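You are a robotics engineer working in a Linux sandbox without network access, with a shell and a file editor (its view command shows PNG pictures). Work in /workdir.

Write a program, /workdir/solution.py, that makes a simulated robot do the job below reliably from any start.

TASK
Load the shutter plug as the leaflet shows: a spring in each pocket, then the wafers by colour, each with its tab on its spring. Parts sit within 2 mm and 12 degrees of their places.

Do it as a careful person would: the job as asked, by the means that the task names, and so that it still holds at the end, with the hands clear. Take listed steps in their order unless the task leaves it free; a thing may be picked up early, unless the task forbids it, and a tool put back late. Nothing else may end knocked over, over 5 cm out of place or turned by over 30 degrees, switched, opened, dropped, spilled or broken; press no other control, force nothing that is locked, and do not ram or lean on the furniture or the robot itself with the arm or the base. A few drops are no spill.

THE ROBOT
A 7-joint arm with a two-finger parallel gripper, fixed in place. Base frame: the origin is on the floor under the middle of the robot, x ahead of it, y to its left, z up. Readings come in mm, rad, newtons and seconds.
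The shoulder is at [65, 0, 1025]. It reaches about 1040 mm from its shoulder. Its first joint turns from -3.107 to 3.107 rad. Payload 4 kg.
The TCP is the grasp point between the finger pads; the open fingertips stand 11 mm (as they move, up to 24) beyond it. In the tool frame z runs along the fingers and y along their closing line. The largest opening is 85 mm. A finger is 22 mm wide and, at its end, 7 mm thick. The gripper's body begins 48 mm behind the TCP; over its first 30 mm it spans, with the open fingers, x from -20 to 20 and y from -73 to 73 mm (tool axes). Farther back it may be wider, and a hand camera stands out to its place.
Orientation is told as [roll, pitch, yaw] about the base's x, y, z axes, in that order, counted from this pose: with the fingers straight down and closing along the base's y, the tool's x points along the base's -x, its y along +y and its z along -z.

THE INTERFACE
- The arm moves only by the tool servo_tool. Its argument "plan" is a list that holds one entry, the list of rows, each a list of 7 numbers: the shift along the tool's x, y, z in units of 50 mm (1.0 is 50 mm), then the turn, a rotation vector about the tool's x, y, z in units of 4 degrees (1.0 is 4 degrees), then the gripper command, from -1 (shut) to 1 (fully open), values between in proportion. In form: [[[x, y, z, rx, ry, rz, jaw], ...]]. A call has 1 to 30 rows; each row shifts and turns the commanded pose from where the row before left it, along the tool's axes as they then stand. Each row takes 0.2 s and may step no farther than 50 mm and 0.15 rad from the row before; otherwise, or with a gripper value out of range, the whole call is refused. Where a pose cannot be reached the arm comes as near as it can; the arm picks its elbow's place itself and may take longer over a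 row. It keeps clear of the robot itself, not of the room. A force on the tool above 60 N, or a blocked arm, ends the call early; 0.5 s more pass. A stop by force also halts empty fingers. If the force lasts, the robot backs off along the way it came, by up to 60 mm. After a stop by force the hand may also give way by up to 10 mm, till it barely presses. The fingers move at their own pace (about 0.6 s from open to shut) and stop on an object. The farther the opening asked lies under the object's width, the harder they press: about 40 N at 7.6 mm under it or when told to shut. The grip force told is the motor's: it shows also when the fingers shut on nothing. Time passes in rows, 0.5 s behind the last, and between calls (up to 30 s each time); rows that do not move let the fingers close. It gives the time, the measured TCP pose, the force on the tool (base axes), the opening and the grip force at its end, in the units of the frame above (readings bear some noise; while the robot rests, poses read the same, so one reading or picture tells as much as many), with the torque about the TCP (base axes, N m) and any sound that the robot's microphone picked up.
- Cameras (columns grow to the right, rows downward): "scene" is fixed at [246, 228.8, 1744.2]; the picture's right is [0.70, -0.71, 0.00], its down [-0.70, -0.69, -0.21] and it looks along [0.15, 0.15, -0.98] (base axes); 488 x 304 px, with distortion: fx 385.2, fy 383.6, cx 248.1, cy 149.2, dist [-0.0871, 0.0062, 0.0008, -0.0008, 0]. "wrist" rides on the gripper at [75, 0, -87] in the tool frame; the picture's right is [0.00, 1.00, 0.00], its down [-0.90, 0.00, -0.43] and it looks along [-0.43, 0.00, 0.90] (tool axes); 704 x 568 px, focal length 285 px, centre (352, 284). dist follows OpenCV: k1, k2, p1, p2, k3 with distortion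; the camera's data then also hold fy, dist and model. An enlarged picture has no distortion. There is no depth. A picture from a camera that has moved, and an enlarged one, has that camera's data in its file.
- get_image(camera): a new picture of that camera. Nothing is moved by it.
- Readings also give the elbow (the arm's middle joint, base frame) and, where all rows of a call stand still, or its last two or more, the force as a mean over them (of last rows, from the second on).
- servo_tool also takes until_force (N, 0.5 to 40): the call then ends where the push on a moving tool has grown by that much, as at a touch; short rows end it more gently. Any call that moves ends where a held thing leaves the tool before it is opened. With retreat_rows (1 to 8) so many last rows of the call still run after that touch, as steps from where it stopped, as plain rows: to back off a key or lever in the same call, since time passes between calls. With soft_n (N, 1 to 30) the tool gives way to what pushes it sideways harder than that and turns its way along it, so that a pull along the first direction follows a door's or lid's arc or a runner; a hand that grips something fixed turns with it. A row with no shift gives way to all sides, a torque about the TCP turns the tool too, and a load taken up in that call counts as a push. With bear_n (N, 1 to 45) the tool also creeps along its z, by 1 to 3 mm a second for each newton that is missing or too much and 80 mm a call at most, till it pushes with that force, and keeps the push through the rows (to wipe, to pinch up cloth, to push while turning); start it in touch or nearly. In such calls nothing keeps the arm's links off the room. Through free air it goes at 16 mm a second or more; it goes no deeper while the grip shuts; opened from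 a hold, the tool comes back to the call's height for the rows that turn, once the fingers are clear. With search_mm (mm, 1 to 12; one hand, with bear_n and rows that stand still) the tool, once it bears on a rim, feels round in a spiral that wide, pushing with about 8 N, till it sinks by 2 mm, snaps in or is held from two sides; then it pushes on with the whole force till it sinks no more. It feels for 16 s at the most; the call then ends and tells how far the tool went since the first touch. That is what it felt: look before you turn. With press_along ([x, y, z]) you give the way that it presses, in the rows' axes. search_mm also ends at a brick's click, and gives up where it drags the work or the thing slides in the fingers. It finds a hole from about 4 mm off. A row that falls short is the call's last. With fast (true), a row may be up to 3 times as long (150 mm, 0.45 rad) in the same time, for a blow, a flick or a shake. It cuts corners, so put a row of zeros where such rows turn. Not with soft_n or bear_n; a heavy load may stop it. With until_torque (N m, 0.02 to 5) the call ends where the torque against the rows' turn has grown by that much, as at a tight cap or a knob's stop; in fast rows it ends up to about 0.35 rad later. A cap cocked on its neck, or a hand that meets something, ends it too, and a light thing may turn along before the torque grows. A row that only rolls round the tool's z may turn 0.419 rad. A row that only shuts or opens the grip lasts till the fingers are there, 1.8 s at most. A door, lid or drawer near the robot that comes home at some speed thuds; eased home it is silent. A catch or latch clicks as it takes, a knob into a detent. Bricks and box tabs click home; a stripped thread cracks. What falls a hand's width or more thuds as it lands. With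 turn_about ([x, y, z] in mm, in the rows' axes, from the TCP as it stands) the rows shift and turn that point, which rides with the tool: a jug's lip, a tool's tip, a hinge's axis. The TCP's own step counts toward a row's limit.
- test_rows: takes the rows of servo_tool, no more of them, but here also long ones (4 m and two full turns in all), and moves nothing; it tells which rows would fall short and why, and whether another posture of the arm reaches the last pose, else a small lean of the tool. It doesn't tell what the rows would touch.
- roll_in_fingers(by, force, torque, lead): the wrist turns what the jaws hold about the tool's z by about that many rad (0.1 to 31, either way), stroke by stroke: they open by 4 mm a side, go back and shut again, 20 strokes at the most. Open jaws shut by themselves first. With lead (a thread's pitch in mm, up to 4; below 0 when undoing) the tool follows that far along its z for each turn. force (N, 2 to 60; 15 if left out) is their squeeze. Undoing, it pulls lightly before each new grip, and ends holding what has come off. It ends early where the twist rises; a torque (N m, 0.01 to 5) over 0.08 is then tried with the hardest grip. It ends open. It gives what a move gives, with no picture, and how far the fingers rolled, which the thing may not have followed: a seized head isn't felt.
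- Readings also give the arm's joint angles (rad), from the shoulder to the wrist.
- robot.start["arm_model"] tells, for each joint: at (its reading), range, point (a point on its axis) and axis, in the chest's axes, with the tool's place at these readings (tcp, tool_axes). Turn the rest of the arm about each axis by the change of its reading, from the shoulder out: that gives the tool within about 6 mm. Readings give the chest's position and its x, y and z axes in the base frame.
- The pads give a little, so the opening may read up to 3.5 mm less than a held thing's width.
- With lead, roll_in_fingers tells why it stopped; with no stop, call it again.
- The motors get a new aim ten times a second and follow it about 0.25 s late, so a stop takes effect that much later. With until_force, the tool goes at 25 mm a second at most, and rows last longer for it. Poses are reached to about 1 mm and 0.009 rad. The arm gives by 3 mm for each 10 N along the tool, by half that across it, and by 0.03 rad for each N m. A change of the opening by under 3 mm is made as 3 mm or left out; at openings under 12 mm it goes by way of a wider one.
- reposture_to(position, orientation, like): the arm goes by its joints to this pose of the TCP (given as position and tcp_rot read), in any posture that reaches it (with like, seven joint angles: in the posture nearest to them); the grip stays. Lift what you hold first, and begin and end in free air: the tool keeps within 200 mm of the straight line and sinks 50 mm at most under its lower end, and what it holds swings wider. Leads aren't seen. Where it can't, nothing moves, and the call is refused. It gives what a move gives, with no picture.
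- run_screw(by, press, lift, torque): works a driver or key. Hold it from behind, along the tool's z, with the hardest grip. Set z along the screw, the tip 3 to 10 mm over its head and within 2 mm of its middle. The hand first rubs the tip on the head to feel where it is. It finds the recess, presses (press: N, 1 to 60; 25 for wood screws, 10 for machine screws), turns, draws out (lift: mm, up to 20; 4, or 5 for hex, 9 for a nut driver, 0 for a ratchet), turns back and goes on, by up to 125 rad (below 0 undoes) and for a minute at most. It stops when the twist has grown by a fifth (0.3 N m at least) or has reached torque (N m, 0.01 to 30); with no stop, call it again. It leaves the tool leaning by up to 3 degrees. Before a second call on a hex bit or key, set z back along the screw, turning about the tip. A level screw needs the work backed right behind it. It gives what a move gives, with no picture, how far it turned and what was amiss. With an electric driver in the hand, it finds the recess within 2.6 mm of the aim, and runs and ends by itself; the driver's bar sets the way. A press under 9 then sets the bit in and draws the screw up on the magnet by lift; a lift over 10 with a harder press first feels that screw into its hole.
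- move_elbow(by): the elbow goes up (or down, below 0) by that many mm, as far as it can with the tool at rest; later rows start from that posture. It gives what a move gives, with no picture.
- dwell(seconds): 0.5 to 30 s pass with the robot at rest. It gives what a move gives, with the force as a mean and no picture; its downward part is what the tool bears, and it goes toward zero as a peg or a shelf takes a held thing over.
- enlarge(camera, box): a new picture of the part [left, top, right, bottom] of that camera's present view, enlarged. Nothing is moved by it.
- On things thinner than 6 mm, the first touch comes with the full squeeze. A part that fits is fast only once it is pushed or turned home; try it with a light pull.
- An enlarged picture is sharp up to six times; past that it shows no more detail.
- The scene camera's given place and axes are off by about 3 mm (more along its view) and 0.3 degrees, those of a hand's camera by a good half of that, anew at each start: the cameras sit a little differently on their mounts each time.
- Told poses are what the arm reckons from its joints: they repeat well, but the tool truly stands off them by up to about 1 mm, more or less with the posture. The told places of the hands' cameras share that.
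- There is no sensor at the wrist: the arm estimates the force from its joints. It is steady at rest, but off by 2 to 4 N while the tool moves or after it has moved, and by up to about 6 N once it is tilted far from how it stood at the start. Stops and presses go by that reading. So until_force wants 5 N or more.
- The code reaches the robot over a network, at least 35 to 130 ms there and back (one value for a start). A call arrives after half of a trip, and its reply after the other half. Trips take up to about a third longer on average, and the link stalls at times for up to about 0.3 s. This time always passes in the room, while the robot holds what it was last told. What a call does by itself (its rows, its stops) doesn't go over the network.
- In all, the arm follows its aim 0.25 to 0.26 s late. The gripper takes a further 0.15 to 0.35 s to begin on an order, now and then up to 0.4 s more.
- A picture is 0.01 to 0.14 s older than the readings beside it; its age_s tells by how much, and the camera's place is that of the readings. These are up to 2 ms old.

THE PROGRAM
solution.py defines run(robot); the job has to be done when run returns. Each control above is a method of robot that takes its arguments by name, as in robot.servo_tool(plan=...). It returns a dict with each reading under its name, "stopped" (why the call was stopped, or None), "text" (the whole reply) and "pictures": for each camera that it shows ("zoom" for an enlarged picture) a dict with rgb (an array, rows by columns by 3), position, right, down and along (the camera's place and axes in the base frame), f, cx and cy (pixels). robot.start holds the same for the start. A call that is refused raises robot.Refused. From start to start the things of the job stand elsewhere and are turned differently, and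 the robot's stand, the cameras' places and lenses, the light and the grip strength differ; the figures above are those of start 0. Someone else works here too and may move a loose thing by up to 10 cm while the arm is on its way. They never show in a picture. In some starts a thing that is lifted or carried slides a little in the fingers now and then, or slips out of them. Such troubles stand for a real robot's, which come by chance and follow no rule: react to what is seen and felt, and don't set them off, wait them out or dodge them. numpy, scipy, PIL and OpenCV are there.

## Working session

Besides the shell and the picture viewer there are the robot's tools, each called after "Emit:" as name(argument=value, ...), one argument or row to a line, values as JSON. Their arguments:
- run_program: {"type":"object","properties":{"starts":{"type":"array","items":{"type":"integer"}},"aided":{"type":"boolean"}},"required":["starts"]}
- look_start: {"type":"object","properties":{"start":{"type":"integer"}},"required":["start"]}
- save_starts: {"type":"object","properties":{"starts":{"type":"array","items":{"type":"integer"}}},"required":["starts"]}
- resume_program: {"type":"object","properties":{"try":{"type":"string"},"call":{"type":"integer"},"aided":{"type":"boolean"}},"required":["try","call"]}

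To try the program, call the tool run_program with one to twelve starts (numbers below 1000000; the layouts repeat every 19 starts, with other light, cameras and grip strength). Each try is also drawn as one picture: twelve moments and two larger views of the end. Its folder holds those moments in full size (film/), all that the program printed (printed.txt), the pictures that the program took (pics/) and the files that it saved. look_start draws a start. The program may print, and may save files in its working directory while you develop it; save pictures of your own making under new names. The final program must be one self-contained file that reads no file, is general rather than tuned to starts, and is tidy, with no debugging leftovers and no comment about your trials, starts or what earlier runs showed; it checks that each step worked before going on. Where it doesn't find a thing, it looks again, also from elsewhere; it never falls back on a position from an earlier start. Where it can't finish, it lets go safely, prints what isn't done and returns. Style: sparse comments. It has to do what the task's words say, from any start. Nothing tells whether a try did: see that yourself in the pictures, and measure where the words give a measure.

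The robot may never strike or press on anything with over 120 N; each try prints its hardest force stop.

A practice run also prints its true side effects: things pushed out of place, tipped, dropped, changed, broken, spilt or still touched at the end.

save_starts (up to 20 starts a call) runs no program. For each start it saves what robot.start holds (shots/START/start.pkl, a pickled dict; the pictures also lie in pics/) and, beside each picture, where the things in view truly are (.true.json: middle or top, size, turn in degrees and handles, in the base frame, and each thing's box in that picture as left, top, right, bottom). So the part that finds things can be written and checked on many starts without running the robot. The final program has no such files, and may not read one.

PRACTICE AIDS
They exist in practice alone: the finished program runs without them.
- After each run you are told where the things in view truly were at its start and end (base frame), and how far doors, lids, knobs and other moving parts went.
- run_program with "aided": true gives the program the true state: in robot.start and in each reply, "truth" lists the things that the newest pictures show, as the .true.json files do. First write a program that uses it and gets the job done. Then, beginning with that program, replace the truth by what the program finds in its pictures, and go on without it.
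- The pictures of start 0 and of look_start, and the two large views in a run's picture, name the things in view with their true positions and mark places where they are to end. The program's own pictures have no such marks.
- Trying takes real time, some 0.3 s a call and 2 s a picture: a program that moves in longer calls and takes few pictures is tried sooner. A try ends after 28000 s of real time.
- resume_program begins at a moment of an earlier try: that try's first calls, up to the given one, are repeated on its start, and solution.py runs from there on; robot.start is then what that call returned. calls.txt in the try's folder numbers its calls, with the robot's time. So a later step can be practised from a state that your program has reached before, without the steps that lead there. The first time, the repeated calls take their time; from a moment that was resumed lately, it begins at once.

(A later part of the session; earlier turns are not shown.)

```bash
cd /workdir && sed -n 335,510p src/d_job.py
```

```text
                    arm.shift(0, 0, -20, 5, 0)
                    return
            log('blocked at', (arm.at(held) - self.plug) @ rz(self.yaw))  #D
            tag('sblock'); arm.look(self.place(0, 0, 10), 130)  #D
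            arm.shift(0, 0, -round(goal()[2] - arm.at(held)[2] + 2))
            self.check_hold(4.0)
        raise Missed('the spring does not go into its pocket')

    def inspect(self, yaw):
        """Looks straight down on the plug, which may have slid in its cradle; gives the picture, its place and yaw."""
        self.arm.jaw = jaw_for(AJAR)
        for _ in range(2):
            view = self.look_down(self.place(0, 0, 9), CLOSE_LOOK, yaw, 140)
            plug, turn, share = max((fit_plug(view, self.place(slid, 0, 0), self.yaw, 12, self.open, stiff=20.0)
                                     for slid in range(-8, 9, 2)), key=lambda fit: fit[2])
            slid = (plug - self.plug) @ rz(self.yaw)[:, 0]
            log('slid', slid, share)  #D
            if share > 0.5:
                self.plug = self.place(slid * (abs(slid) > 0.7), 0, 0)
                return view, plug, turn
            self.find_plug()
            self.measure_plug(yaw)
        raise Missed('the plug is not seen clearly')

    def reseat_spring(self, slot):
        """Feels for a spring that stands out of its pocket and, if there is one, puts it in anew."""
        arm, offset = self.arm, np.array([7.5, 0, TIP])
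        mouth = self.place((slot - 2.5) * PITCH, side_of(slot) * POCKET_Y, PLUG_R + 0.7)
        arm.jaw = jaw_for(AJAR)
        self.move(mouth + 16 * UP, offset, self.yaw)
        arm.align(offset, mouth + 12 * UP)
        arm.lower(6, 3, 3)
        self.held = offset + [0, 0, 7]
        arm.grip(0)
        arm.shift(0, 0, -15, 5, 0)
        log('perched', slot, arm.gap)  #D
        if arm.gap > 2:
            self.seat_spring(slot, self.held)
        else:
            self.felt.add(slot)

    def next_spring(self):
        """Loads one more spring; False when all are in."""
        tag('check')  #D
        view, plug, yaw = self.inspect(self.yaw)
        states = pocket_states(view, [plug + rz(yaw) @ [(slot - 2.5) * PITCH, side_of(slot) * POCKET_Y, 7.5]
                                      for slot in range(6)])
        empty = [slot for slot in SPRING_ORDER if states[slot] == 'empty']
        perched = [slot for slot in SPRING_ORDER if states[slot] == 'perched' and slot not in self.felt]
        if perched:
            self.reseat_spring(perched[0])
        elif empty:
            self.felt.discard(empty[0])
            self.seat_spring(empty[0], self.fetch_spring(len(empty)))
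        return bool(perched or empty)

    def repeat(self, step, what):
        """Repeats a step till it finds nothing left to do."""
        self.misses = 0
        while self.misses < 14 and self.arm.reply['t'] < 3000:
            try:
                if self.missed is not None:
                    self.recover()
                if not step():
                    return
            except Missed as miss:
                print('Trying again:', miss)
                log('MISSED', miss, self.arm.p, self.arm.gap, self.arm.reply['joint angles'])  #D
                self.misses += 1
                if self.missed is None:
                    self.missed = self.arm.p
        raise Unfinished(f'not all {what} are in')

    def recover(self):
        """Backs off after a miss and puts down what is still held."""
        arm = self.arm
        arm.rise(arm.p[2] + 25)
        tag('missed'); arm.look(arm.at([5, 0, 35]), 200)  #D
        if arm.gap > 1 and arm.reply['grasp_force'] > 5:
            self.missed, heading = self.free_place()
            self.set_down(self.missed, self.held, heading)
        arm.unwind()
        self.dismissed, self.rack = [], None
        self.survey(self.missed)
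        self.spots.sort(key=lambda spot: np.linalg.norm((spot - self.missed)[:2]))
        self.missed = None

    def find_rack(self):
        self.arm.jaw, self.metals = 1.0, {}
        for x, y in ((80, 40), (120, 130), (80, -60), (-120, 40)):
            view, _ = self.overview(x, y)
            self.rack = find_rack(view, self.place(80, -40, RACK_HEIGHT - AXIS_HEIGHT), self.wood)
            log('rack', self.rack)  #D
            if self.rack:
                centre, yaw = self.rack
                self.rack = centre, self.yaw + (yaw - self.yaw + 90) % 180 - 90
                return
        raise Unfinished('the wafer rack was not found')

    def racked_wafer(self, metal):
        """(top, direction of the tab) of a wafer of this metal in the rack, or None."""
        if self.rack is None:
            self.find_rack()
        self.arm.jaw = jaw_for(AJAR)
        for k in sorted(range(6), key=lambda k: self.metals.get(k) != metal):
            if self.metals.get(k, metal) != metal:
                continue
            centre, yaw = self.rack
            along = [(k - 2.5) * RACK_PITCH, 0, WAFER_TOP - RACK_HEIGHT]
            top = centre + rz(yaw) @ along
            tag('wafer')  #D
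            found = wafer_from_above(self.look_down(top, CLOSE_LOOK, yaw - 90), top, yaw)
            log('wafer', k, found)  #D
            self.metals[k] = found and found[3]
            if found:
                top, yaw, tab = found[:3]
                self.rack = top - rz(yaw) @ along, yaw
                if self.metals[k] == metal:
                    self.metals[k] = None
                    if tab:
                        return top, tab * rz(yaw)[:, 1]

    def sight_wafer(self, spot, metal):
        """Finds a loose wafer of this metal from three sides: (what was seen, its middle, its axes), or None."""
        self.arm.jaw = jaw_for(AJAR)
        near = np.append(spot[:2], self.bench + 15)
        tag('three', 3)  #D
        views = [self.look_down(near, CLOSE_LOOK, self.yaw - 90, 190, aside) for aside in ((0, 0), (85, 85), (85, -85))]
        seen = Outlines(views, near, self.bench, self.wood)
        for _ in range(3):
            seeds = seen.hull(12)
            if len(seeds) < 20:
                break
            middle, turn, share = seen.fit(seeds)
            log('pose', (middle - self.plug) @ rz(self.yaw) + [0, 0, 36], turn[2], share, len(seeds), metal_of(seen.colour(middle, turn), self.neutral))  #D
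            if share < 0.72 or self.on_cradle(middle) and middle[2] > self.plug[2] - 8:
                break
            racked = turn[2, 1] > 0.94 and abs(middle[2] + 10.5 - self.bench - WAFER_TOP) < 2.2
            if not racked and metal_of(seen.colour(middle, turn), self.neutral) == metal:
                return seen, middle, turn
            seen.erase(middle, turn)

    def things_round(self, seen, body):
        """Points on the tops of the things round a wafer."""
        flat = Map(seen.views[0], np.append(seen.near[:2], self.bench + RACK_HEIGHT), 0, 45, 1.0)
        plate = (abs((flat.points - self.plug) @ rz(self.yaw)[:, :2]) < PLATE + 4).all(-1)
        points = flat.points.copy()
        points[..., 2] = self.bench + np.select(
            [self.on_cradle(points), (abs((points - self.plug) @ rz(self.yaw)[:, :2]) < PLATE).all(-1),
             flat.wider_than(self.wood.other(flat), 12) & ~plate], [47, 8, RACK_HEIGHT])
        points = np.vstack([points.reshape(-1, 3), seen.solid])
        return points[cKDTree(body[:, :2]).query(points[:, :2])[0] > 2]

    def wafer_grip(self, things, body, yaw, x, faces):
        """Plans a grip from above with the wafer's middle at the tool's x: (depth, place of the tips, width)."""
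        R = down(yaw)
        origin = body.mean(0) - x * R[:, 0]
        between = abs((body - origin) @ R[:, 0]) < 11
        if between.mean() < 0.3 or self.leaflet_room(origin + 100 * R[:, 0])[0] < -25:
            return -99, origin, 0
        body = body[between]
        across = (body - origin) @ R[:, 1]
        origin, width = origin + (across.max() + across.min()) / 2 * R[:, 1], np.ptp(across)
        along, out = (abs((things - origin) @ R[:, :2]) - [11, max(width + 6, AJAR) / 2]).T
        # Above its tip a finger grows thicker.
        clear = things[:, 2] - np.where(out < 8.5, 0, 1.8 * out - 12)
        tips = max(clear[along < 1.5].max(initial=self.bench), body[:, 2].min(), body[:, 2].max() - 12)
        sides = [body] if faces else [body[across < across.min() + 1], body[across > across.max() - 1]]
        return min(side[:, 2].max() for side in sides) - tips, np.append(origin[:2], tips), width

    def best_wafer_grip(self, things, body, turn):
        """(depth, place of the tips, width, yaw, whether by the faces) of the best grip on a loose wafer."""
        grips = []
        for axis, square, skew, x in product((0, 2), (-90, 90), (0, 15, -15), (-12, -8, -4, 0, 4, 8, 12)):
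            if abs(turn[2, axis]) < 0.75 and (axis or not skew):
                yaw = bearing(turn[:, axis]) + square + skew
```

```bash
cd /workdir && cat src/a_head.py src/x_prop.py src/x_drop.py
```

```text
"""Loads the shutter plug: six springs into the pockets, then six wafers by colour."""
from itertools import product

import cv2
import numpy as np
from scipy.ndimage import distance_transform_edt, gaussian_filter1d, map_coordinates
from scipy.optimize import least_squares
from scipy.spatial import cKDTree
from scipy.spatial.transform import Rotation as Rot

FLIP = np.diag([-1.0, 1.0, -1.0])
UP = np.array([0.0, 0.0, 1.0])
CAM_AT = np.array([75.1, 0.0, -87.9])
CAM_AXES = np.array([[0, 1, 0], [-0.9025, 0, -0.4307], [-0.4307, 0, 0.9025]]).T
TIP = 24.0


def rz(deg):
    return Rot.from_euler('z', deg, degrees=True).as_matrix()


def down(yaw, lean=0.0):
    return rz(yaw) @ FLIP @ Rot.from_euler('y', lean, degrees=True).as_matrix()


def wrap(deg):
    return (deg + 180) % 360 - 180


def unit(v):
    return v / np.linalg.norm(v, axis=-1, keepdims=True)


def blur(img, sigma):
    return cv2.GaussianBlur(img, (0, 0), sigma)


class View:
    """A picture with its camera's place."""

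    def __init__(self, pic, at, axes):
        self.rgb = pic['rgb'].astype(np.float32)
        self.grey = self.rgb.mean(2)
        self.f = np.array([pic['f'], pic.get('fy', pic['f'])])
        self.c = np.array([pic['cx'], pic['cy']]) - 0.5
        self.at, self.axes = np.asarray(at, float), axes

    def px(self, points):
        q = (np.asarray(points) - self.at) @ self.axes
        return self.c + self.f * q[..., :2] / np.maximum(q[..., 2:], 1e-3)

    def ray(self, uv):
        return self.axes @ np.append((np.asarray(uv) - self.c) / self.f, 1.0)

    def lift(self, point, z):
        """The point at height z on the line of sight through the given one."""
        return self.at + (point - self.at) * (z - self.at[2]) / (point[2] - self.at[2])

    def sample(self, points, img=None):
        uv = self.px(points).astype(np.float32)
        return cv2.remap(self.rgb if img is None else img, uv[..., 0], uv[..., 1], cv2.INTER_LINEAR,
                         borderMode=cv2.BORDER_REPLICATE)

    def inside(self, points, margin=0):
        uv = self.px(points)
        return ((uv >= margin) & (uv < np.array(self.grey.shape[::-1]) - 1 - margin)).all(-1)


def edge_offsets(img, uv, normal, span):
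    """Where brightness rises most steeply along each normal, and how steeply."""
    t = np.arange(-span, span + 0.01, 0.5)
    line = uv[:, None] + normal[:, None] * t[None, :, None]
    side = normal[:, None, ::-1] * [-1, 1]
    profile = np.mean([map_coordinates(img, (line + k * side).T[::-1], order=1, mode='nearest').T
                       for k in (-2, -1, 0, 1, 2)], axis=0)
    rise = gaussian_filter1d(profile, 2, axis=1, order=1, mode='nearest') * 2
    k, i = np.clip(rise.argmax(1), 1, len(t) - 2), np.arange(len(uv))
    a, b, c = rise[i, k - 1], rise[i, k], rise[i, k + 1]
    return t[k] + 0.5 * np.clip(0.5 * (a - c) / np.minimum(a - 2 * b + c, -1e-9), -1, 1), b


def fit_edges(view, model, x, reach, stiff=0.0, light=None):
    """Fits model(x) -> (edge points, steps toward their bright side); x[:3] is a shift.

    Returns x and the share of the points that lie on an edge.
    """
    img = np.log((view.grey if light is None else light) + 12)

    def shown(x):
        points, steps = model(x)
        uv = view.px(points)
        return uv, unit(view.px(points + 0.02 * steps) - uv)

    x = np.array(x, float)
    if reach:
        gy, gx = (np.clip(g, -0.04, 0.04) for g in np.gradient(blur(img, 2.5)))
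        uv, normal = shown(x)
        shifts = np.mgrid[-reach:reach + 1:3, -reach:reach + 1:3].reshape(2, -1).T
        u, v = np.clip(uv.round().astype(int) + shifts[:, None], 0, np.array(img.shape[::-1]) - 1).T
        best = shifts[(gx[v, u].T @ normal[:, 0] + gy[v, u].T @ normal[:, 1]).argmax()]
        depth = (model(x)[0].mean(0) - view.at) @ view.axes[:, 2]
        x[:3] += view.axes[:, :2] @ (best / view.f) * depth
    start = x.copy()
    for span in (9, 5, 3):
        uv, normal = shown(x)
        off, rise = edge_offsets(img, uv, normal, span)
        seen = (rise > 0.015) & view.inside(model(x)[0], 3)
        if seen.sum() < 12:
            return x, 0.0
        goal = uv + normal * off[:, None]
        misfit = lambda x: ((view.px(model(x)[0]) - goal) * normal).sum(1)[seen]
        x = least_squares(lambda x: np.append(misfit(x), stiff * (x - start)), x, loss='cauchy', f_scale=0.7).x
    return x, float((abs(misfit(x)) < 1.2).sum() / len(seen))


def find_mount(pic):
    """The hand camera's true place in the tool frame, from the side faces of the shut fingers."""
    rows = []
    for s in (-1, 1):
        rows += [(s * 5.7, z, -s, 0) for z in np.arange(-11, 6, 0.5)]
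        rows += [(s * 5.7, z, s, 0) for z in np.arange(14, 20, 0.5)]
        rows += [(s * y, -13.35, 0, 1) for y in np.arange(1.6, 5.3, 0.2)]
        rows += [(s * y, 20.7, 0, 1) for y in np.arange(0.02, 0.5, 0.025)]
    rows = np.array(rows)
    points, steps = np.insert(rows[:, :2], 0, 11, axis=1), np.insert(rows[:, 2:], 0, 0, axis=1)
    model = lambda x: (points * [1, 1 + x[3] / 5.7, 1] + x[:3], steps)
    view = View(pic, CAM_AT, CAM_AXES)
    x, share = max((fit_edges(view, model, [-d / 2, 0, d, 0], 90) for d in (0, -3, 3)), key=lambda fit: fit[1])
    return CAM_AT - x[:3], share


PITCH, PLUG_R, POCKET_Y, AXIS_HEIGHT, SPRING_TOP = 6.5, 11.0, 7.8, 36.0, 10.2


def side_of(slot):
    return 1 if slot % 2 == 0 else -1


def slot_edges(slots, pockets):
    """Rims of these slots and pockets in the plug's frame: x from the blue end, y to the first pocket."""
    rows = []
    for slot in slots:
        x, s = (slot - 2.5) * PITCH, side_of(slot)
        for y in np.arange(-5.5, 5.3, 0.5):
            rows.append((x - s * 1.3, s * y, -s, 0))
            if abs(y) > 3.9:
                rows.append((x + s * 1.3, s * y, s, 0))
        rows += [(x + d, -s * 6.05, 0, -s) for d in (-0.7, -0.35, 0, 0.35, 0.7)]
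    for slot in pockets:
        x, s = (slot - 2.5) * PITCH, side_of(slot)
        for a in np.radians(np.arange(-130, 131, 10)):
            rows.append((x + 2.3 * np.sin(a), s * (POCKET_Y + 2.3 * np.cos(a)), np.sin(a), s * np.cos(a)))
    x, y, nx, ny = np.array(rows).T
    z = np.sqrt(PLUG_R ** 2 - y ** 2)
    return np.stack([x, y, z], 1), np.stack([nx, ny, -ny * y / z], 1)


def fit_plug(view, centre, yaw, reach, slots=range(6), pockets=range(6), stiff=0.0):
    points, steps = slot_edges(slots, pockets)
    facing = (unit(points * [0, 1, 1]) * unit((view.at - centre) @ rz(yaw))).sum(1) > 0.3
    points, steps = points[facing], steps[facing]
    x, share = fit_edges(view, lambda x: (points @ rz(x[3]).T + x[:3], steps @ rz(x[3]).T), [*centre, yaw], reach,
                         stiff * np.array([0, 0, 1, 1]))
    return x[:3], x[3], share

def work(self):
    a = self.arm
    self.find_plug(); self.measure_plug(self.yaw - 90); self.learn_bench()
    self.search_for(patches, 16, TILES)
    n = [0]
    def step():
        held = self.fetch_wafer(1 if n[0] == 0 else 1)
        log('GOT', n[0], a.reply['t'])
        if n[0] >= 5 or a.reply['t'] > 900: return False
        n[0] += 1
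        place, heading = self.free_place()
        if n[0] % 2 == 0: place = self.place(-12 if n[0] % 4 else 20, -43, -AXIS_HEIGHT)
        self.set_down(place, held, self.yaw - 90)
        a.go(a.p + (place[2] + 16 - a.at([0, 0, TIP])[2]) * UP); a.shift(0, 14 if n[0] % 3 else -14, 0, 3); a.shift(0, 0, -20, 5)
        log('KNOCKED', n[0], a.reply['t'])
        self.spots, self.dismissed = [], []
        self.survey(place)
        self.spots.sort(key=lambda spot: np.linalg.norm((spot - place)[:2]))
        self.racked_wafer = lambda metal: None
        return True
    self.repeat(step, 'wafers')
_sight = Job.sight_wafer
def _sw(self, *a):
    if self.arm.reply['t'] > 1000: raise Unfinished('time')
    return _sight(self, *a)
Job.sight_wafer = _sw
Job.work = work

def work(self):
    a = self.arm
    self.find_plug(); self.learn_bench(); self.measure_plug(self.yaw - 90)
    self.search_for(patches, 16, sorted(TILES, key=lambda tile: np.hypot(tile[0] - 100, tile[1] + 60)))
    rng = np.random.default_rng(int(abs(self.plug[0] * 100)))
    for slot in range(4):
        state = dict(dropped=False)
        def step():
            held = self.fetch_wafer(slot)
            if not state['dropped']:
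                state['dropped'] = True
                here = a.p.copy(); rack = self.rack[0] if self.rack else here
                spot = [here, self.place(40, -24, 0), here, self.place(10, -70, 0), (rack + self.plug) / 2][rng.integers(5)]
                spot = np.append(spot[:2] + rng.uniform(-8, 8, 2), self.bench + rng.uniform(52, 66))
                self.move(spot, held, self.yaw - 90 + rng.uniform(-60, 60), rng.choice([0, 6])); a.grip(14); a.send([], 4)
                log('DROPPED', slot, CODE[slot], (spot - self.plug) @ rz(self.yaw), a.reply['t'])
                a.jaw = -1; a.send([], 4)
                raise Missed('dropped on purpose')
            self.seat_wafer(slot, held)
            log('SEATED', slot, a.reply['t'])
            return False
        self.repeat(step, 'wafers')
Job.work = work
```

```bash
cd /workdir && cat src/b_see.py
```

```text
class Map:
    """A picture laid flat on the level plane through centre; its axes are turned by yaw."""

    def __init__(self, view, centre, yaw, half, res):
        self.centre, self.axes, self.res = np.array(centre, float), rz(yaw)[:, :2], res
        self.mid = np.round(np.broadcast_to(half, 2) / res)
        cols, rows = np.meshgrid(np.arange(2 * self.mid[0] + 1), np.arange(2 * self.mid[1] + 1))
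        self.points = self.place(np.stack([cols, rows], -1))
        shrink = res * view.f[0] / np.linalg.norm(self.centre - view.at)
        self.rgb = view.sample(self.points, blur(view.rgb, 0.4 * shrink) if shrink > 1.3 else None)
        self.grey = self.rgb.mean(2)
        self.seen = view.inside(self.points)

    def place(self, cell):
        return self.centre + (np.asarray(cell) - self.mid) * self.res @ self.axes.T

    def away(self, point):
        return np.linalg.norm((self.points - point)[..., :2], axis=-1)

    def disc(self, width):
        return cv2.getStructuringElement(cv2.MORPH_ELLIPSE, (int(width / self.res) | 1,) * 2)

    def wider_than(self, mask, width):
        return cv2.morphologyEx(mask.astype(np.uint8), cv2.MORPH_OPEN, self.disc(width)) > 0

    def broad(self, mask, width):
        """The parts of a mask that are wider than this, with their fringes."""
        return cv2.dilate(self.wider_than(mask, width).astype(np.uint8), self.disc(width / 2)) > 0


def warmth(rgb):
    return np.log((rgb[..., 0] + 4) / (rgb[..., 2] + 4))


def peaks(score, least, apart, most=40):
    """Local maxima as (score, [column, row]), the best first."""
    score, found = score.copy(), []
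    while len(found) < most:
        _, top, _, cell = cv2.minMaxLoc(score)
        if top < least:
            break
        found.append((top, np.array(cell, float)))
        cv2.circle(score, cell, int(apart), -1e9, -1)
    return found


def turned(shape, deg, half, res):
    """A square template of shape(x, y), turned by deg."""
    t = np.arange(-round(half / res), round(half / res) + 1) * res
    x, y = np.meshgrid(t, t)
    c, s = np.cos(np.radians(deg)), np.sin(np.radians(deg))
    return shape(c * x + s * y, c * y - s * x).astype(np.float32)


def best_turn(img, shape, angles, half, res, allowed=None):
    """(score, cell, angle) where the turned template answers most strongly."""
    best = (-np.inf, None, None)
    for deg in angles:
        score = cv2.filter2D(img, -1, turned(shape, deg, half, res), borderType=cv2.BORDER_REPLICATE)
        _, top, _, cell = cv2.minMaxLoc(score, None if allowed is None else allowed.astype(np.uint8))
        if top > best[0]:
            best = (top, np.array(cell, float), deg)
    return best


def contrast(inner, outer):
    """A template that gives the mean over inner less the mean over the rest of outer."""
    rest = outer & ~inner
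    return inner / inner.sum() - rest / rest.sum()


def blue_spots(view, bench):
    """Places that may be the plug's blue end, the nearest to the robot first."""
    flat = Map(view, np.append(view.at[:2], bench + 45), 0, 450, 1.5)
    blue = (warmth(flat.rgb) < -0.55) & (flat.rgb[..., 2] > 45) & flat.seen
    count, _, stats, cells = cv2.connectedComponentsWithStats(blue.astype(np.uint8))
    spots = [flat.place(cells[k]) for k in range(1, count) if 40 < stats[k, cv2.CC_STAT_AREA] * flat.res ** 2 < 600]
    return sorted(spots, key=np.linalg.norm)


def slot_pattern(x, y):
    holes = np.zeros(x.shape, bool)
    for slot in range(6):
        dx = x - (slot - 2.5) * PITCH
        holes |= (abs(dx) < 1.3) & (abs(y) < 6) | (np.hypot(dx, y - side_of(slot) * POCKET_Y) < 2.3)
    return contrast(holes, (abs(x) < 21) & (abs(y) < 10.5))


def plug_grey(view, plug, yaw):
    return np.median(Map(view, plug + 9 * UP, yaw, (20, 9), 0.3).rgb.reshape(-1, 3), axis=0)


def rough_plug(view, ring):
    """Centre and yaw of the slot pattern beside the blue end."""
    flat = Map(view, ring, 0, 60, 0.4)
    _, cell, yaw = best_turn(-np.log(flat.grey + 12), slot_pattern, range(0, 180, 3), 24, flat.res,
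                             abs(flat.away(ring) - 26) < 10)
    centre = flat.place(cell)
    if (centre - ring) @ rz(yaw)[:, 0] < 0:
        yaw -= 180
    return centre - 9 * UP, yaw


class Wood:
    """Tells the bench top from the things on it by its colour."""

    def __init__(self, rgb, neutral):
        self.neutral, warm = neutral, warmth(rgb)
        wood = warm > np.percentile(warm, 70) - 0.2
        self.warm, self.grey = np.median(warm[wood]), np.median(rgb.mean(-1)[wood])

    def level(self, flat):
        """The bench's brightness in this picture."""
        wood = (abs(warmth(flat.rgb) - self.warm) < 0.15) & (flat.grey > 0.5 * self.grey) & flat.seen
        return np.median(flat.grey[wood]) if wood.mean() > 0.03 else self.grey

    def other(self, flat):
        rgb = blur(flat.rgb, 0.8)
        return ((warmth(rgb) < self.warm - 0.27) | (rgb.mean(2) < 0.4 * self.level(flat))) & flat.seen

    def dark(self, flat):
        return self.other(flat) & (flat.grey < 0.85 * self.level(flat))

    def metal(self, flat):
        """From 0 to 1, how much each cell looks like copper, brass or lit steel."""
        rgb, level = blur(flat.rgb, 0.7), self.level(flat)
        grey, warm = rgb.mean(2), warmth(rgb) - self.warm
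        around = np.maximum(cv2.medianBlur(grey.astype(np.uint8), int(32 / flat.res) | 1), level)
        green = np.log((rgb[..., 1] + 4) / (rgb[..., 0] + 4) * self.neutral[0] / self.neutral[1])
        lit = np.maximum((grey / level - 0.8) / 0.2, np.where(flat.broad(warm < -0.2, 9), 0.35, 1))
        steel = np.minimum.reduce([(-warm - 0.1) / 0.2, lit, (0.1 - green) / 0.04])
        steel *= ~flat.broad((warm < -0.2) & (lit > 0.35), 9)
        bright = np.minimum((grey / around - 1.13) / 0.14, (0.2 - green) / 0.04)
        return np.maximum.reduce([(warm - 0.2) / 0.15, steel, bright]).clip(0, 1).astype(np.float32) * flat.seen

    def paper(self, flat):
        paper = (warmth(flat.rgb) < self.warm - 0.2) & (flat.grey > 1.15 * self.level(flat)) & flat.seen
        return flat.wider_than(paper, 13)


def wire(flat, wood):
    """How much each cell stands out as fine bright wire."""
    return cv2.morphologyEx(blur(flat.rgb[..., 2], 0.6), cv2.MORPH_TOPHAT, flat.disc(1.7)) / wood.grey


def glints(flat, wood):
    return blur(wire(flat, wood), 1.3 / flat.res) / 0.04


def patches(flat, wood):
    metal = wood.metal(flat) > 0.7
    return blur(np.float32(metal & ~flat.broad(metal, 7.5)), 3.5 / flat.res) / 0.12


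def spots_in(view, bench, wood, sign, apart):
    """Places on the bench, away from the leaflet, where the sign of a part reaches 1."""
    middle = view.lift(view.at + view.ray(np.array(view.grey.shape[::-1]) / 2), bench + 8)
    flat = Map(view, middle, 0, 0.68 * (view.at[2] - bench) * 704 / view.f[0], 0.33)
    score, paper = sign(flat, wood) * view.inside(flat.points, 8), wood.paper(flat)
    spots = [flat.place(cell) for _, cell in peaks(score, 1, apart / flat.res, 25)]
    return [spot for spot in spots if paper[(flat.away(spot) < 35) & flat.seen].mean() < 0.08]


def ring_at(view, near, reach):
    """Centre of the coil seen end-on at the height of near, and how clearly it shows."""
    flat = Map(view, near, 0, reach + 4, 0.08)
    img = np.log(blur(flat.rgb[..., 2], 0.8) + 12)
    shape = lambda x, y: contrast(abs(np.hypot(x, y) - 1.8) < 0.27, abs(np.hypot(x, y) - 1.8) < 0.85)
    _, cell, _ = best_turn(img, shape, [0], 2.8, flat.res, flat.away(near) < reach)
    a = np.radians(np.arange(0, 360, 10))
    band = lambda *radii: np.mean([map_coordinates(img, cell[::-1, None] + r / flat.res * np.array(
        [np.sin(a), np.cos(a)]), order=1) for r in radii], axis=0)
    rise = band(1.65, 1.8, 1.95) - (band(0.9, 1.1) + band(2.4, 2.6)) / 2
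    return flat.place(cell), np.percentile(rise, 25)


def coil_at(view, near, reach, wood):
    """Centre and yaw of a spring that lies on its side, and how clearly it shows."""
    flat = Map(view, near, 0, reach + 9, 0.15)
    shape = lambda x, y: contrast((abs(x) < 5.5) & (abs(y) < 2.1), (abs(x) < 7.5) & (abs(y) < 4.1))
    score, cell, yaw = best_turn(wire(flat, wood).clip(0, 0.2), shape, range(0, 180, 3), 8.6, flat.res,
                                 flat.away(near) < reach)
    return flat.place(cell), yaw, score


def spring_at(view, floor, reach, wood):
    """(middle of its top, None) of a standing spring, (middle, yaw) of a lying one, or None."""
    top, clear = ring_at(view, floor + SPRING_TOP * UP, reach)
    middle, yaw, score = coil_at(view, floor + 2 * UP, reach, wood)
    log('ring', top, round(clear, 2), 'coil', middle, yaw, round(score, 3))  #D
    if clear > 0.3:
        return top, None
    return (middle, yaw) if score > 0.06 else None


def height_of(view, point, other_view, other_point):
    """The height at which two lines of sight pass each other."""
    rays = np.array([point - view.at, other_view.at - other_point]).T
    return (view.at + rays[:, 0] * np.linalg.lstsq(rays, other_view.at - view.at, rcond=None)[0][0])[2]


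def pocket_shine(view, top):
    """How bright a ring in a pocket's mouth is beside the plug round it."""
    flat = Map(view, top, 0, 8, 0.1)
    img = np.log(flat.grey + 12)
    a = np.radians(np.arange(0, 360, 10))
    cells = np.mgrid[-8:9, -8:9].reshape(2, -1, 1) + flat.mid[0] + 1.8 / flat.res * np.array([[np.sin(a)], [np.cos(a)]])
    return np.percentile(map_coordinates(img, cells, order=1), 25, axis=1).max() - np.median(img)


def pocket_states(view, tops):
    """For each pocket: 'empty', 'filled', or 'perched' for a spring that has not sunk in."""
    rings = [ring_at(view, top, 3) for top in tops]
    offsets = np.array([ring - top for (ring, _), top in zip(rings, tops)])
    seen = np.array([clear > 0.17 for _, clear in rings])
    shift = np.median(offsets[seen], axis=0) if seen.sum() > 2 else np.zeros(3)
    log('pockets', np.array([pocket_shine(view, top + shift) for top in tops]), np.array([r[1] for r in rings]), np.linalg.norm(offsets - shift, axis=1))  #D
    return ['empty' if pocket_shine(view, top + shift) < -0.3 else 'filled' if np.linalg.norm(off - shift) < 1.3
            else 'perched' for top, off in zip(tops, offsets)]


def room_map(flat, things):
    """Gives the distance of points from the nearest thing in a map; below 0 inside one."""
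    room = flat.res * (distance_transform_edt(~things) - distance_transform_edt(things))
    if not things.any():
        room[:] = 99
    cell = lambda points: ((points - flat.centre) @ flat.axes / flat.res + flat.mid)[..., ::-1].T
    return lambda points: map_coordinates(room, cell(np.atleast_2d(points)), order=1, mode='nearest')


def leaflet_area(flat, wood):
    """The part of a map that the standing leaflet covers."""
    paper = wood.paper(flat).astype(np.uint8)
    area = np.zeros_like(paper)
    paper[flat.points[..., :2] @ unit(flat.centre[:2]) < np.linalg.norm(flat.centre[:2])] = 0
    if paper.any():
        cv2.fillConvexPoly(area, cv2.convexHull(cv2.findNonZero(paper)), 1)
    return area > 0


def front_edge(flat):
    """The y, in the map's axes, at which the bench ends toward the robot."""
    rows = np.percentile(flat.grey[:int(flat.mid[1])], 70, axis=1)
    return (gaussian_filter1d(rows, 1.5, order=1).argmax() - flat.mid[1]) * flat.res


RACK_HEIGHT, RACK_PITCH, WAFER_TOP = 19.0, 28.0, 34.0


def rack_shape(x, y):
    ends = contrast((abs(abs(x) - 76) < 10) & (abs(y) < 18), (abs(abs(x) - 81) < 15) & (abs(y) < 28))
    return (ends + contrast((abs(x) < 86) & (abs(y) < 18), (abs(x) < 96) & (abs(y) < 28))) / 2


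def find_rack(view, near, wood):
    """Centre of the top and yaw of the long dark wafer rack, or None."""
    flat = Map(view, near, 0, 330, 2.0)
    dark = cv2.morphologyEx(wood.dark(flat).astype(np.uint8), cv2.MORPH_CLOSE, flat.disc(18)).astype(np.float32)
    on_bench = blur((flat.seen & ~wood.other(flat)).astype(np.float32), 60 / flat.res) > 0.4
    _, cell, yaw = best_turn(dark, rack_shape, range(0, 180, 4), 101, flat.res, on_bench)
    score, cell, yaw = best_turn(dark, rack_shape, np.arange(yaw - 3, yaw + 3.1), 101, flat.res,
                                 flat.away(flat.place(cell)) < 15)
    log('rack score', score)  #D
    return (flat.place(cell), yaw) if score > 0.62 else None


def metal_of(rgb, neutral):
    """Names a wafer's colour, given a grey thing's colour in the same light."""
    r, g, b = np.log((np.asarray(rgb) + 3) / (np.asarray(neutral) + 3))
    if r - b < 0.35:
        return 'steel'
    return 'copper' if r - g > 0.45 * (r - b) else 'brass'


def wafer_from_above(view, near, yaw):
    """The wafer that stands in the rack near a place: (top's middle, yaw, side of its tab, metal) or None."""
    flat = Map(view, near, yaw, 20, 0.2)
    neutral = np.median(flat.rgb[flat.away(near) < 10], axis=0)
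    bright = np.log((flat.rgb + 8) / (neutral + 8)).max(2).clip(0, 0.4)
    shape = lambda x, y: contrast((abs(x) < 1) & (abs(y) < 7), (abs(x) < 2.2) & (abs(y) < 8.3))
    score, cell, turn = best_turn(bright, shape, range(-12, 13, 2), 9, flat.res,
                                  (blur(bright, 4 / flat.res) < 0.15) & (flat.away(near) < 10))
    if score < 0.15:
        return None
    rows = [(s, y, -s, 0) for s in (-1, 1) for y in np.arange(-6.5, 6.6, 0.5)]
    rows = np.array(rows + [(x, s * 7.0, 0, -s) for s in (-1, 1) for x in np.arange(-0.6, 0.61, 0.15)])
    points, steps = np.insert(rows[:, :2], 2, -1.5, axis=1), np.insert(rows[:, 2:], 2, 0, axis=1)
    x, share = fit_edges(view, lambda x: (points @ rz(x[3]).T + x[:3], steps @ rz(x[3]).T),
                         [*flat.place(cell), yaw + turn], 0, np.array([0, 0, 30, 0]), view.rgb.max(2))
    if share < 0.3:
        return None
    centre, yaw = x[:3], x[3]
    # The tab shifts the outline toward one edge of the rack.
    probes = np.array([[(u, s * 17.6, RACK_HEIGHT - WAFER_TOP) for u in range(-8, 9)] for s in (1, -1)])
    probes = probes @ rz(yaw).T + centre
    beyond = abs(np.median(warmth(view.sample(probes)), axis=1) - warmth(neutral)) > 0.25
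    tab = np.sign((np.where(beyond, 1, -1) * view.inside(probes).all(1)) @ [1, -1])
    top = Map(view, centre, yaw, (0.6, 6.6), 0.1).rgb.reshape(-1, 3)
    top = np.median(top[np.argsort(top.max(1))[:len(top) // 2]], axis=0)
    return centre - tab * 1.3 * rz(yaw)[:, 1], yaw, tab, metal_of(top, neutral)


def wafer_from_side(view, top, R, reach):
    """Fits a standing wafer seen edge-on, R's x pointing to the camera; gives its top's middle and the share."""
    rows = [(x, s, 0.3, 0, -s) for s in (-1, 1) for x in np.arange(-5, 5.1, 0.5)]
    rows = np.array(rows + [(s * 5.7, y, 1.2, -s, 0) for s in (-1, 1) for y in np.arange(-0.6, 0.61, 0.06)])
    points, steps = rows[:, :3] @ R.T, rows[:, 3:] @ R[:, :2].T
    found, share = fit_edges(view, lambda x: (points + view.lift(x, top[2]), steps), top, reach, 0.01, view.rgb.max(2))
    return view.lift(found, top[2]), share


def slot_states(view, plug, yaw, neutral):
    """For each slot: None if it is empty, else its wafer's metal and whether the tab lies on the spring."""
    def patch(slot, y, z, half):
        centre = plug + rz(yaw) @ [(slot - 2.5) * PITCH, side_of(slot) * y, z]
        return Map(view, centre, yaw, half, 0.1).rgb.reshape(-1, 3) / neutral.max()

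    states = []
    for slot in range(6):
        top = np.median(np.vstack([patch(slot, y, 12.4, (0.5, 0.8)) for y in (-4.4, 4.4)]), axis=0)
        tab = np.percentile(patch(slot, POCKET_Y, 7.5, 0.9).max(1), 65)
        log('slot', slot, top.max(), tab)  #D
        states.append((metal_of(top * neutral.max(), neutral), tab > 0.8) if top.max() > 0.6 else None)
    return states


def wafer_surface():
    """(points, normals scaled by area) of a wafer: x toward the tab, y toward the top, z across its faces."""
    rim = np.array([(2.6, -11), (5.7, -9.8), (5.7, 4.6), (8.5, 4.6), (8.5, 5.4), (5.7, 7.2), (5.7, 9.8), (2.6, 11),
                    (-2.6, 11), (-5.7, 9.8), (-5.7, -9.8), (-2.6, -11)], np.float32)
    window = np.array([(2.55, -5.2), (-2.55, -5.2), (-2.55, 8), (2.55, 8)], np.float32)
    rows = [(x, y, z, 0, 0, 2.4 * z) for x in (-4.9, -3.35, -1.3, 1.3, 3.35, 4.9) for y in np.linspace(-10, 10, 14)
            for z in (-1, 1) if abs(x) > 2 or not -5.2 < y < 8]
    rows += [(x, y, z, 0, 0, 3 * z) for x, y in ((6.4, 5.2), (6.4, 6.2), (7.6, 5.2)) for z in (-1, 1)]
    for loop in (rim, window):
        for a, b in zip(loop, np.roll(loop, -1, axis=0)):
            count = int(np.ceil(np.linalg.norm(b - a) / 2))
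            area = 2 * (b - a)[::-1] * [1, -1] / count
            rows += [(*(a + (b - a) * (k + 0.5) / count), 0, *area, 0) for k in range(count)]
    rows = np.array(rows, np.float32)
    return rows[:, :3], rows[:, 3:]


WAFER, WAFER_NORMALS = wafer_surface()


class Outlines:
    """The outlines of small metal things in several views of a place."""

    def __init__(self, views, near, bench, wood):
        self.views, self.near, self.bench = views, near, bench
        self.flats = [Map(view, near, 0, 60, 0.25) for view in views]
        self.masks = [wood.metal(flat) for flat in self.flats]
        self.solid = self.hull(36)
        self.raised = self.flats[0].wider_than(wood.other(self.flats[0]), 12)[self.flats[0].away(near) < 25].any()

    def hull(self, half):
        """The points of space that show as metal in all views."""
        grid = np.moveaxis(np.mgrid[-half:half + 1, -half:half + 1, 1:45], 0, -1).reshape(-1, 44, 3)
        grid = grid + [*self.near[:2], self.bench]
        return grid[self.read(grid, self.masks).min(0) > 0.6]

    def read(self, points, images):
        """What each view's image shows at these points."""
        values = []
        for view, flat, img in zip(self.views, self.flats, images):
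            at = (view.at - self.near).astype(np.float32)
            rays = (points - view.at).astype(np.float32)
            u, v = ((at[k] - rays[..., k] * at[2] / rays[..., 2]) / flat.res + int(flat.mid[k]) for k in (0, 1))
            values.append(cv2.remap(img, u, v, cv2.INTER_LINEAR))
        return np.array(values)

    def show(self, middles, turns, images):
        """For wafers in these poses, by view and surface point: its area, how far it faces up, what is seen there."""
        areas = [((unit(view.at - middles)[:, None] @ turns)[:, 0] @ WAFER_NORMALS.T).clip(0) for view in self.views]
        lit = (1.5 * turns[:, 2] @ unit(WAFER_NORMALS).T).clip(0, 1)
        return np.array(areas), lit, self.read(WAFER @ turns.transpose(0, 2, 1) + middles[:, None], images)

    def fit(self, seeds, count=1500):
        """(middle, axes, share of its lit outline that is metal) of the wafer that fits best through the seeds."""
        rng, turns = np.random.default_rng(0), Rot.random(count, random_state=0)
        middles = rng.choice(seeds, count) - turns.apply(rng.choice(WAFER, count))
        flips = Rot.from_rotvec(np.vstack([np.zeros((9, 3)), np.pi * np.eye(3)]))
        for step in np.geomspace(2.5, 0.06, 16):
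            masks, scores = [blur(mask, 0.7 + 1.5 * step) for mask in self.masks], np.full(count, -np.inf)
            for _ in range(int(np.clip(6000 / count, 5, 25))):
                size = step * rng.uniform(0, 1.5, (count, 1))
                moved = middles + size * rng.normal(size=(count, 3))
                spun = Rot.from_rotvec(0.15 * size * rng.normal(size=(count, 3))) * turns * flips[rng.integers(12, size=count)]
                rest = self.bench - (spun.as_matrix()[:, 2] @ WAFER.T).min(1)
                moved[:, 2] = moved[:, 2].clip(rest - 0.5, rest + (45 if self.raised else 1.2))
                areas, lit, metal = self.show(moved, spun.as_matrix(), masks)
                score = (areas * (0.6 + 0.4 * lit) * (metal - 0.15 - 0.35 * lit)).sum((0, 2))
                better = score > scores
                middles[better], turns[better], scores[better] = moved[better], spun[better], score[better]
            count = max(count * 2 // 3, 20)
            keep = np.argsort(-scores)[:count]
            middles, turns = middles[keep], turns[keep]
        areas, lit, metal = self.show(middles[:1], turns[:1].as_matrix(), self.masks)
        return middles[0], turns[0].as_matrix(), (areas * lit * metal).sum() / (areas * lit).sum()

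    def erase(self, middle, turn):
        for view, flat, mask in zip(self.views, self.flats, self.masks):
            cells = [(view.lift(point, self.near[2]) - self.near)[:2] / flat.res + flat.mid
                     for point in 1.15 * WAFER @ turn.T + middle]
            cv2.fillConvexPoly(mask, cv2.convexHull(np.int32(cells)), 0.3)

    def colour(self, middle, turn):
        areas, lit, rgb = self.show(middle[None], turn[None], [flat.rgb for flat in self.flats])
        rgb = rgb[areas * lit > 0.4]
        return np.median(rgb[(rgb.max(1) <= max(240, rgb.max(1).min()))], axis=0)
```

```bash
cd /workdir && sed -n 245,340p src/d_job.py
```

```text
        under = np.append(middle[:2], floor)
        self.move(under + 18 * UP, held, turn)
        arm.align(held, under + 12 * UP)
        if not arm.lower(7):
            raise Missed('something is in the way of the fingers')
        arm.touch((0, 0, 2), 12)
        tag('flat'); arm.look(arm.at(held), 160)  #D
        arm.grip(max(width - 5, 0))
        log('flat held', arm.gap, arm.at(held) - under)  #D
        self.check_hold(width, 1.8)
        arm.shift(0, 0, -10, 3, 0)
        self.set_down(place, held, heading + turn - yaw)

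    def take_by_corner(self, point, heading, width):
        """Grips a lying part with the hand leaning far over, the fingers' lower corners at a point of the bench."""
        arm = self.arm
        arm.jaw = jaw_for(max(width + 8, AJAR))
        self.move(point + 25 * UP, CORNER, heading, LEAN)
        arm.align(CORNER, point + 12 * UP)
        arm.shift(-8, 0, 3)
        tag('corner'); arm.look(point, 118)  #D
        arm.touch((-2, 0, 1), 12)
        log('corner', (arm.at(CORNER) - point) @ down(heading))  #D
        tag('corner'); arm.look(point, 118)  #D
        arm.grip(max(width - 5, 0))
        tag('corner'); arm.look(point, 118)  #D
        log('corner held', arm.gap)  #D
        self.check_hold(width, 1.8)
        arm.shift(25, 0, -10, 4)

    def set_right(self, spot):
        """Stands a lying, raised or far spring on a clear part of the bench."""
        self.arm.unwind()
        place, heading = self.free_place()
        log('free', (place - self.plug) @ rz(self.yaw), heading)  #D
        found = self.sight_spring(spot)
        if found is None:
            return
        view, point, yaw, floor = found
        if yaw is None:
            lean = lean_for(point)
            self.set_down(place, self.take_standing(view, point, floor, lean), self.arm.yaw(), lean)
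        else:
            self.lay_out(view, point, yaw, floor, (11, 4), place, heading)
        self.spots.insert(0, place)
        found = yaw is not None and self.sight_spring(place)
        if not found or found[2] is None:
            return
        heading += (found[2] - heading + 90) % 180 - 90
        middle, R = np.append(found[1][:2], self.bench), down(heading, LEAN)
        self.take_by_corner(middle - 0.8 * down(heading)[:, 0], heading, 4)
        foot = CORNER + R.T @ (6.3 * down(heading)[:, 0] + 2 * UP)
        self.set_down(place, foot, heading, -13, False)

    def fetch_spring(self, wanted):
        """Takes up a spring; those that stand on the bench within easy reach come first."""
        while True:
            if self.spots:
                spot = self.spots.pop(0)
                found = self.sight_spring(spot)
                if found:
                    view, point, yaw, floor = found
                    if yaw is None and floor == self.bench and not lean_for(point):
                        return self.take_standing(view, point, floor)
                    if all(np.linalg.norm(point - other) > 4 for other in self.awkward):
                        self.awkward.append(point)
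            elif self.awkward and (len(self.awkward) >= wanted or not self.tiles):
                self.set_right(self.awkward.pop(0))
            else:
                self.survey_on('further spring')

    def seat_spring(self, slot, held):
        """Lowers the spring just outside its pocket, draws it in against the pocket's wall and lets it down."""
        arm, side = self.arm, side_of(slot)
        goal = lambda: self.place((slot - 2.5) * PITCH, side * (POCKET_Y + 1.4), 13.9)
        self.move(goal() + 14 * UP, held, self.yaw)
        self.check_hold(4.0)
        tag('held')  #D
        self.follow_plug(arm.look(self.place(0, 0, 10), 130))
        for along in (0, 0.6, -0.6, 1.2, -1.2):
            arm.align(held + [along, 0, 0], goal())
            log('slot', slot, along, (arm.at(held) - self.plug) @ rz(self.yaw))  #D
            if arm.lower(6):
                arm.shift(0, -2 * side, 0)
                log('drawn', (arm.at(held) - self.plug) @ rz(self.yaw))  #D
                if side * (arm.at(held) - self.plug) @ rz(self.yaw)[:, 1] > POCKET_Y - 0.1:
                    arm.shift(0, -side, 0)
                if arm.lower(3) or arm.at(held)[2] < self.plug[2] + 5.8:
                    log('release', (arm.at(held) - self.plug) @ rz(self.yaw), arm.reply['contact_force'])  #D
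                    arm.grip(AJAR)
                    arm.shift(0, 0, -20, 5, 0)
                    return
            log('blocked at', (arm.at(held) - self.plug) @ rz(self.yaw))  #D
            tag('sblock'); arm.look(self.place(0, 0, 10), 130)  #D
            arm.shift(0, 0, -round(goal()[2] - arm.at(held)[2] + 2))
            self.check_hold(4.0)
```

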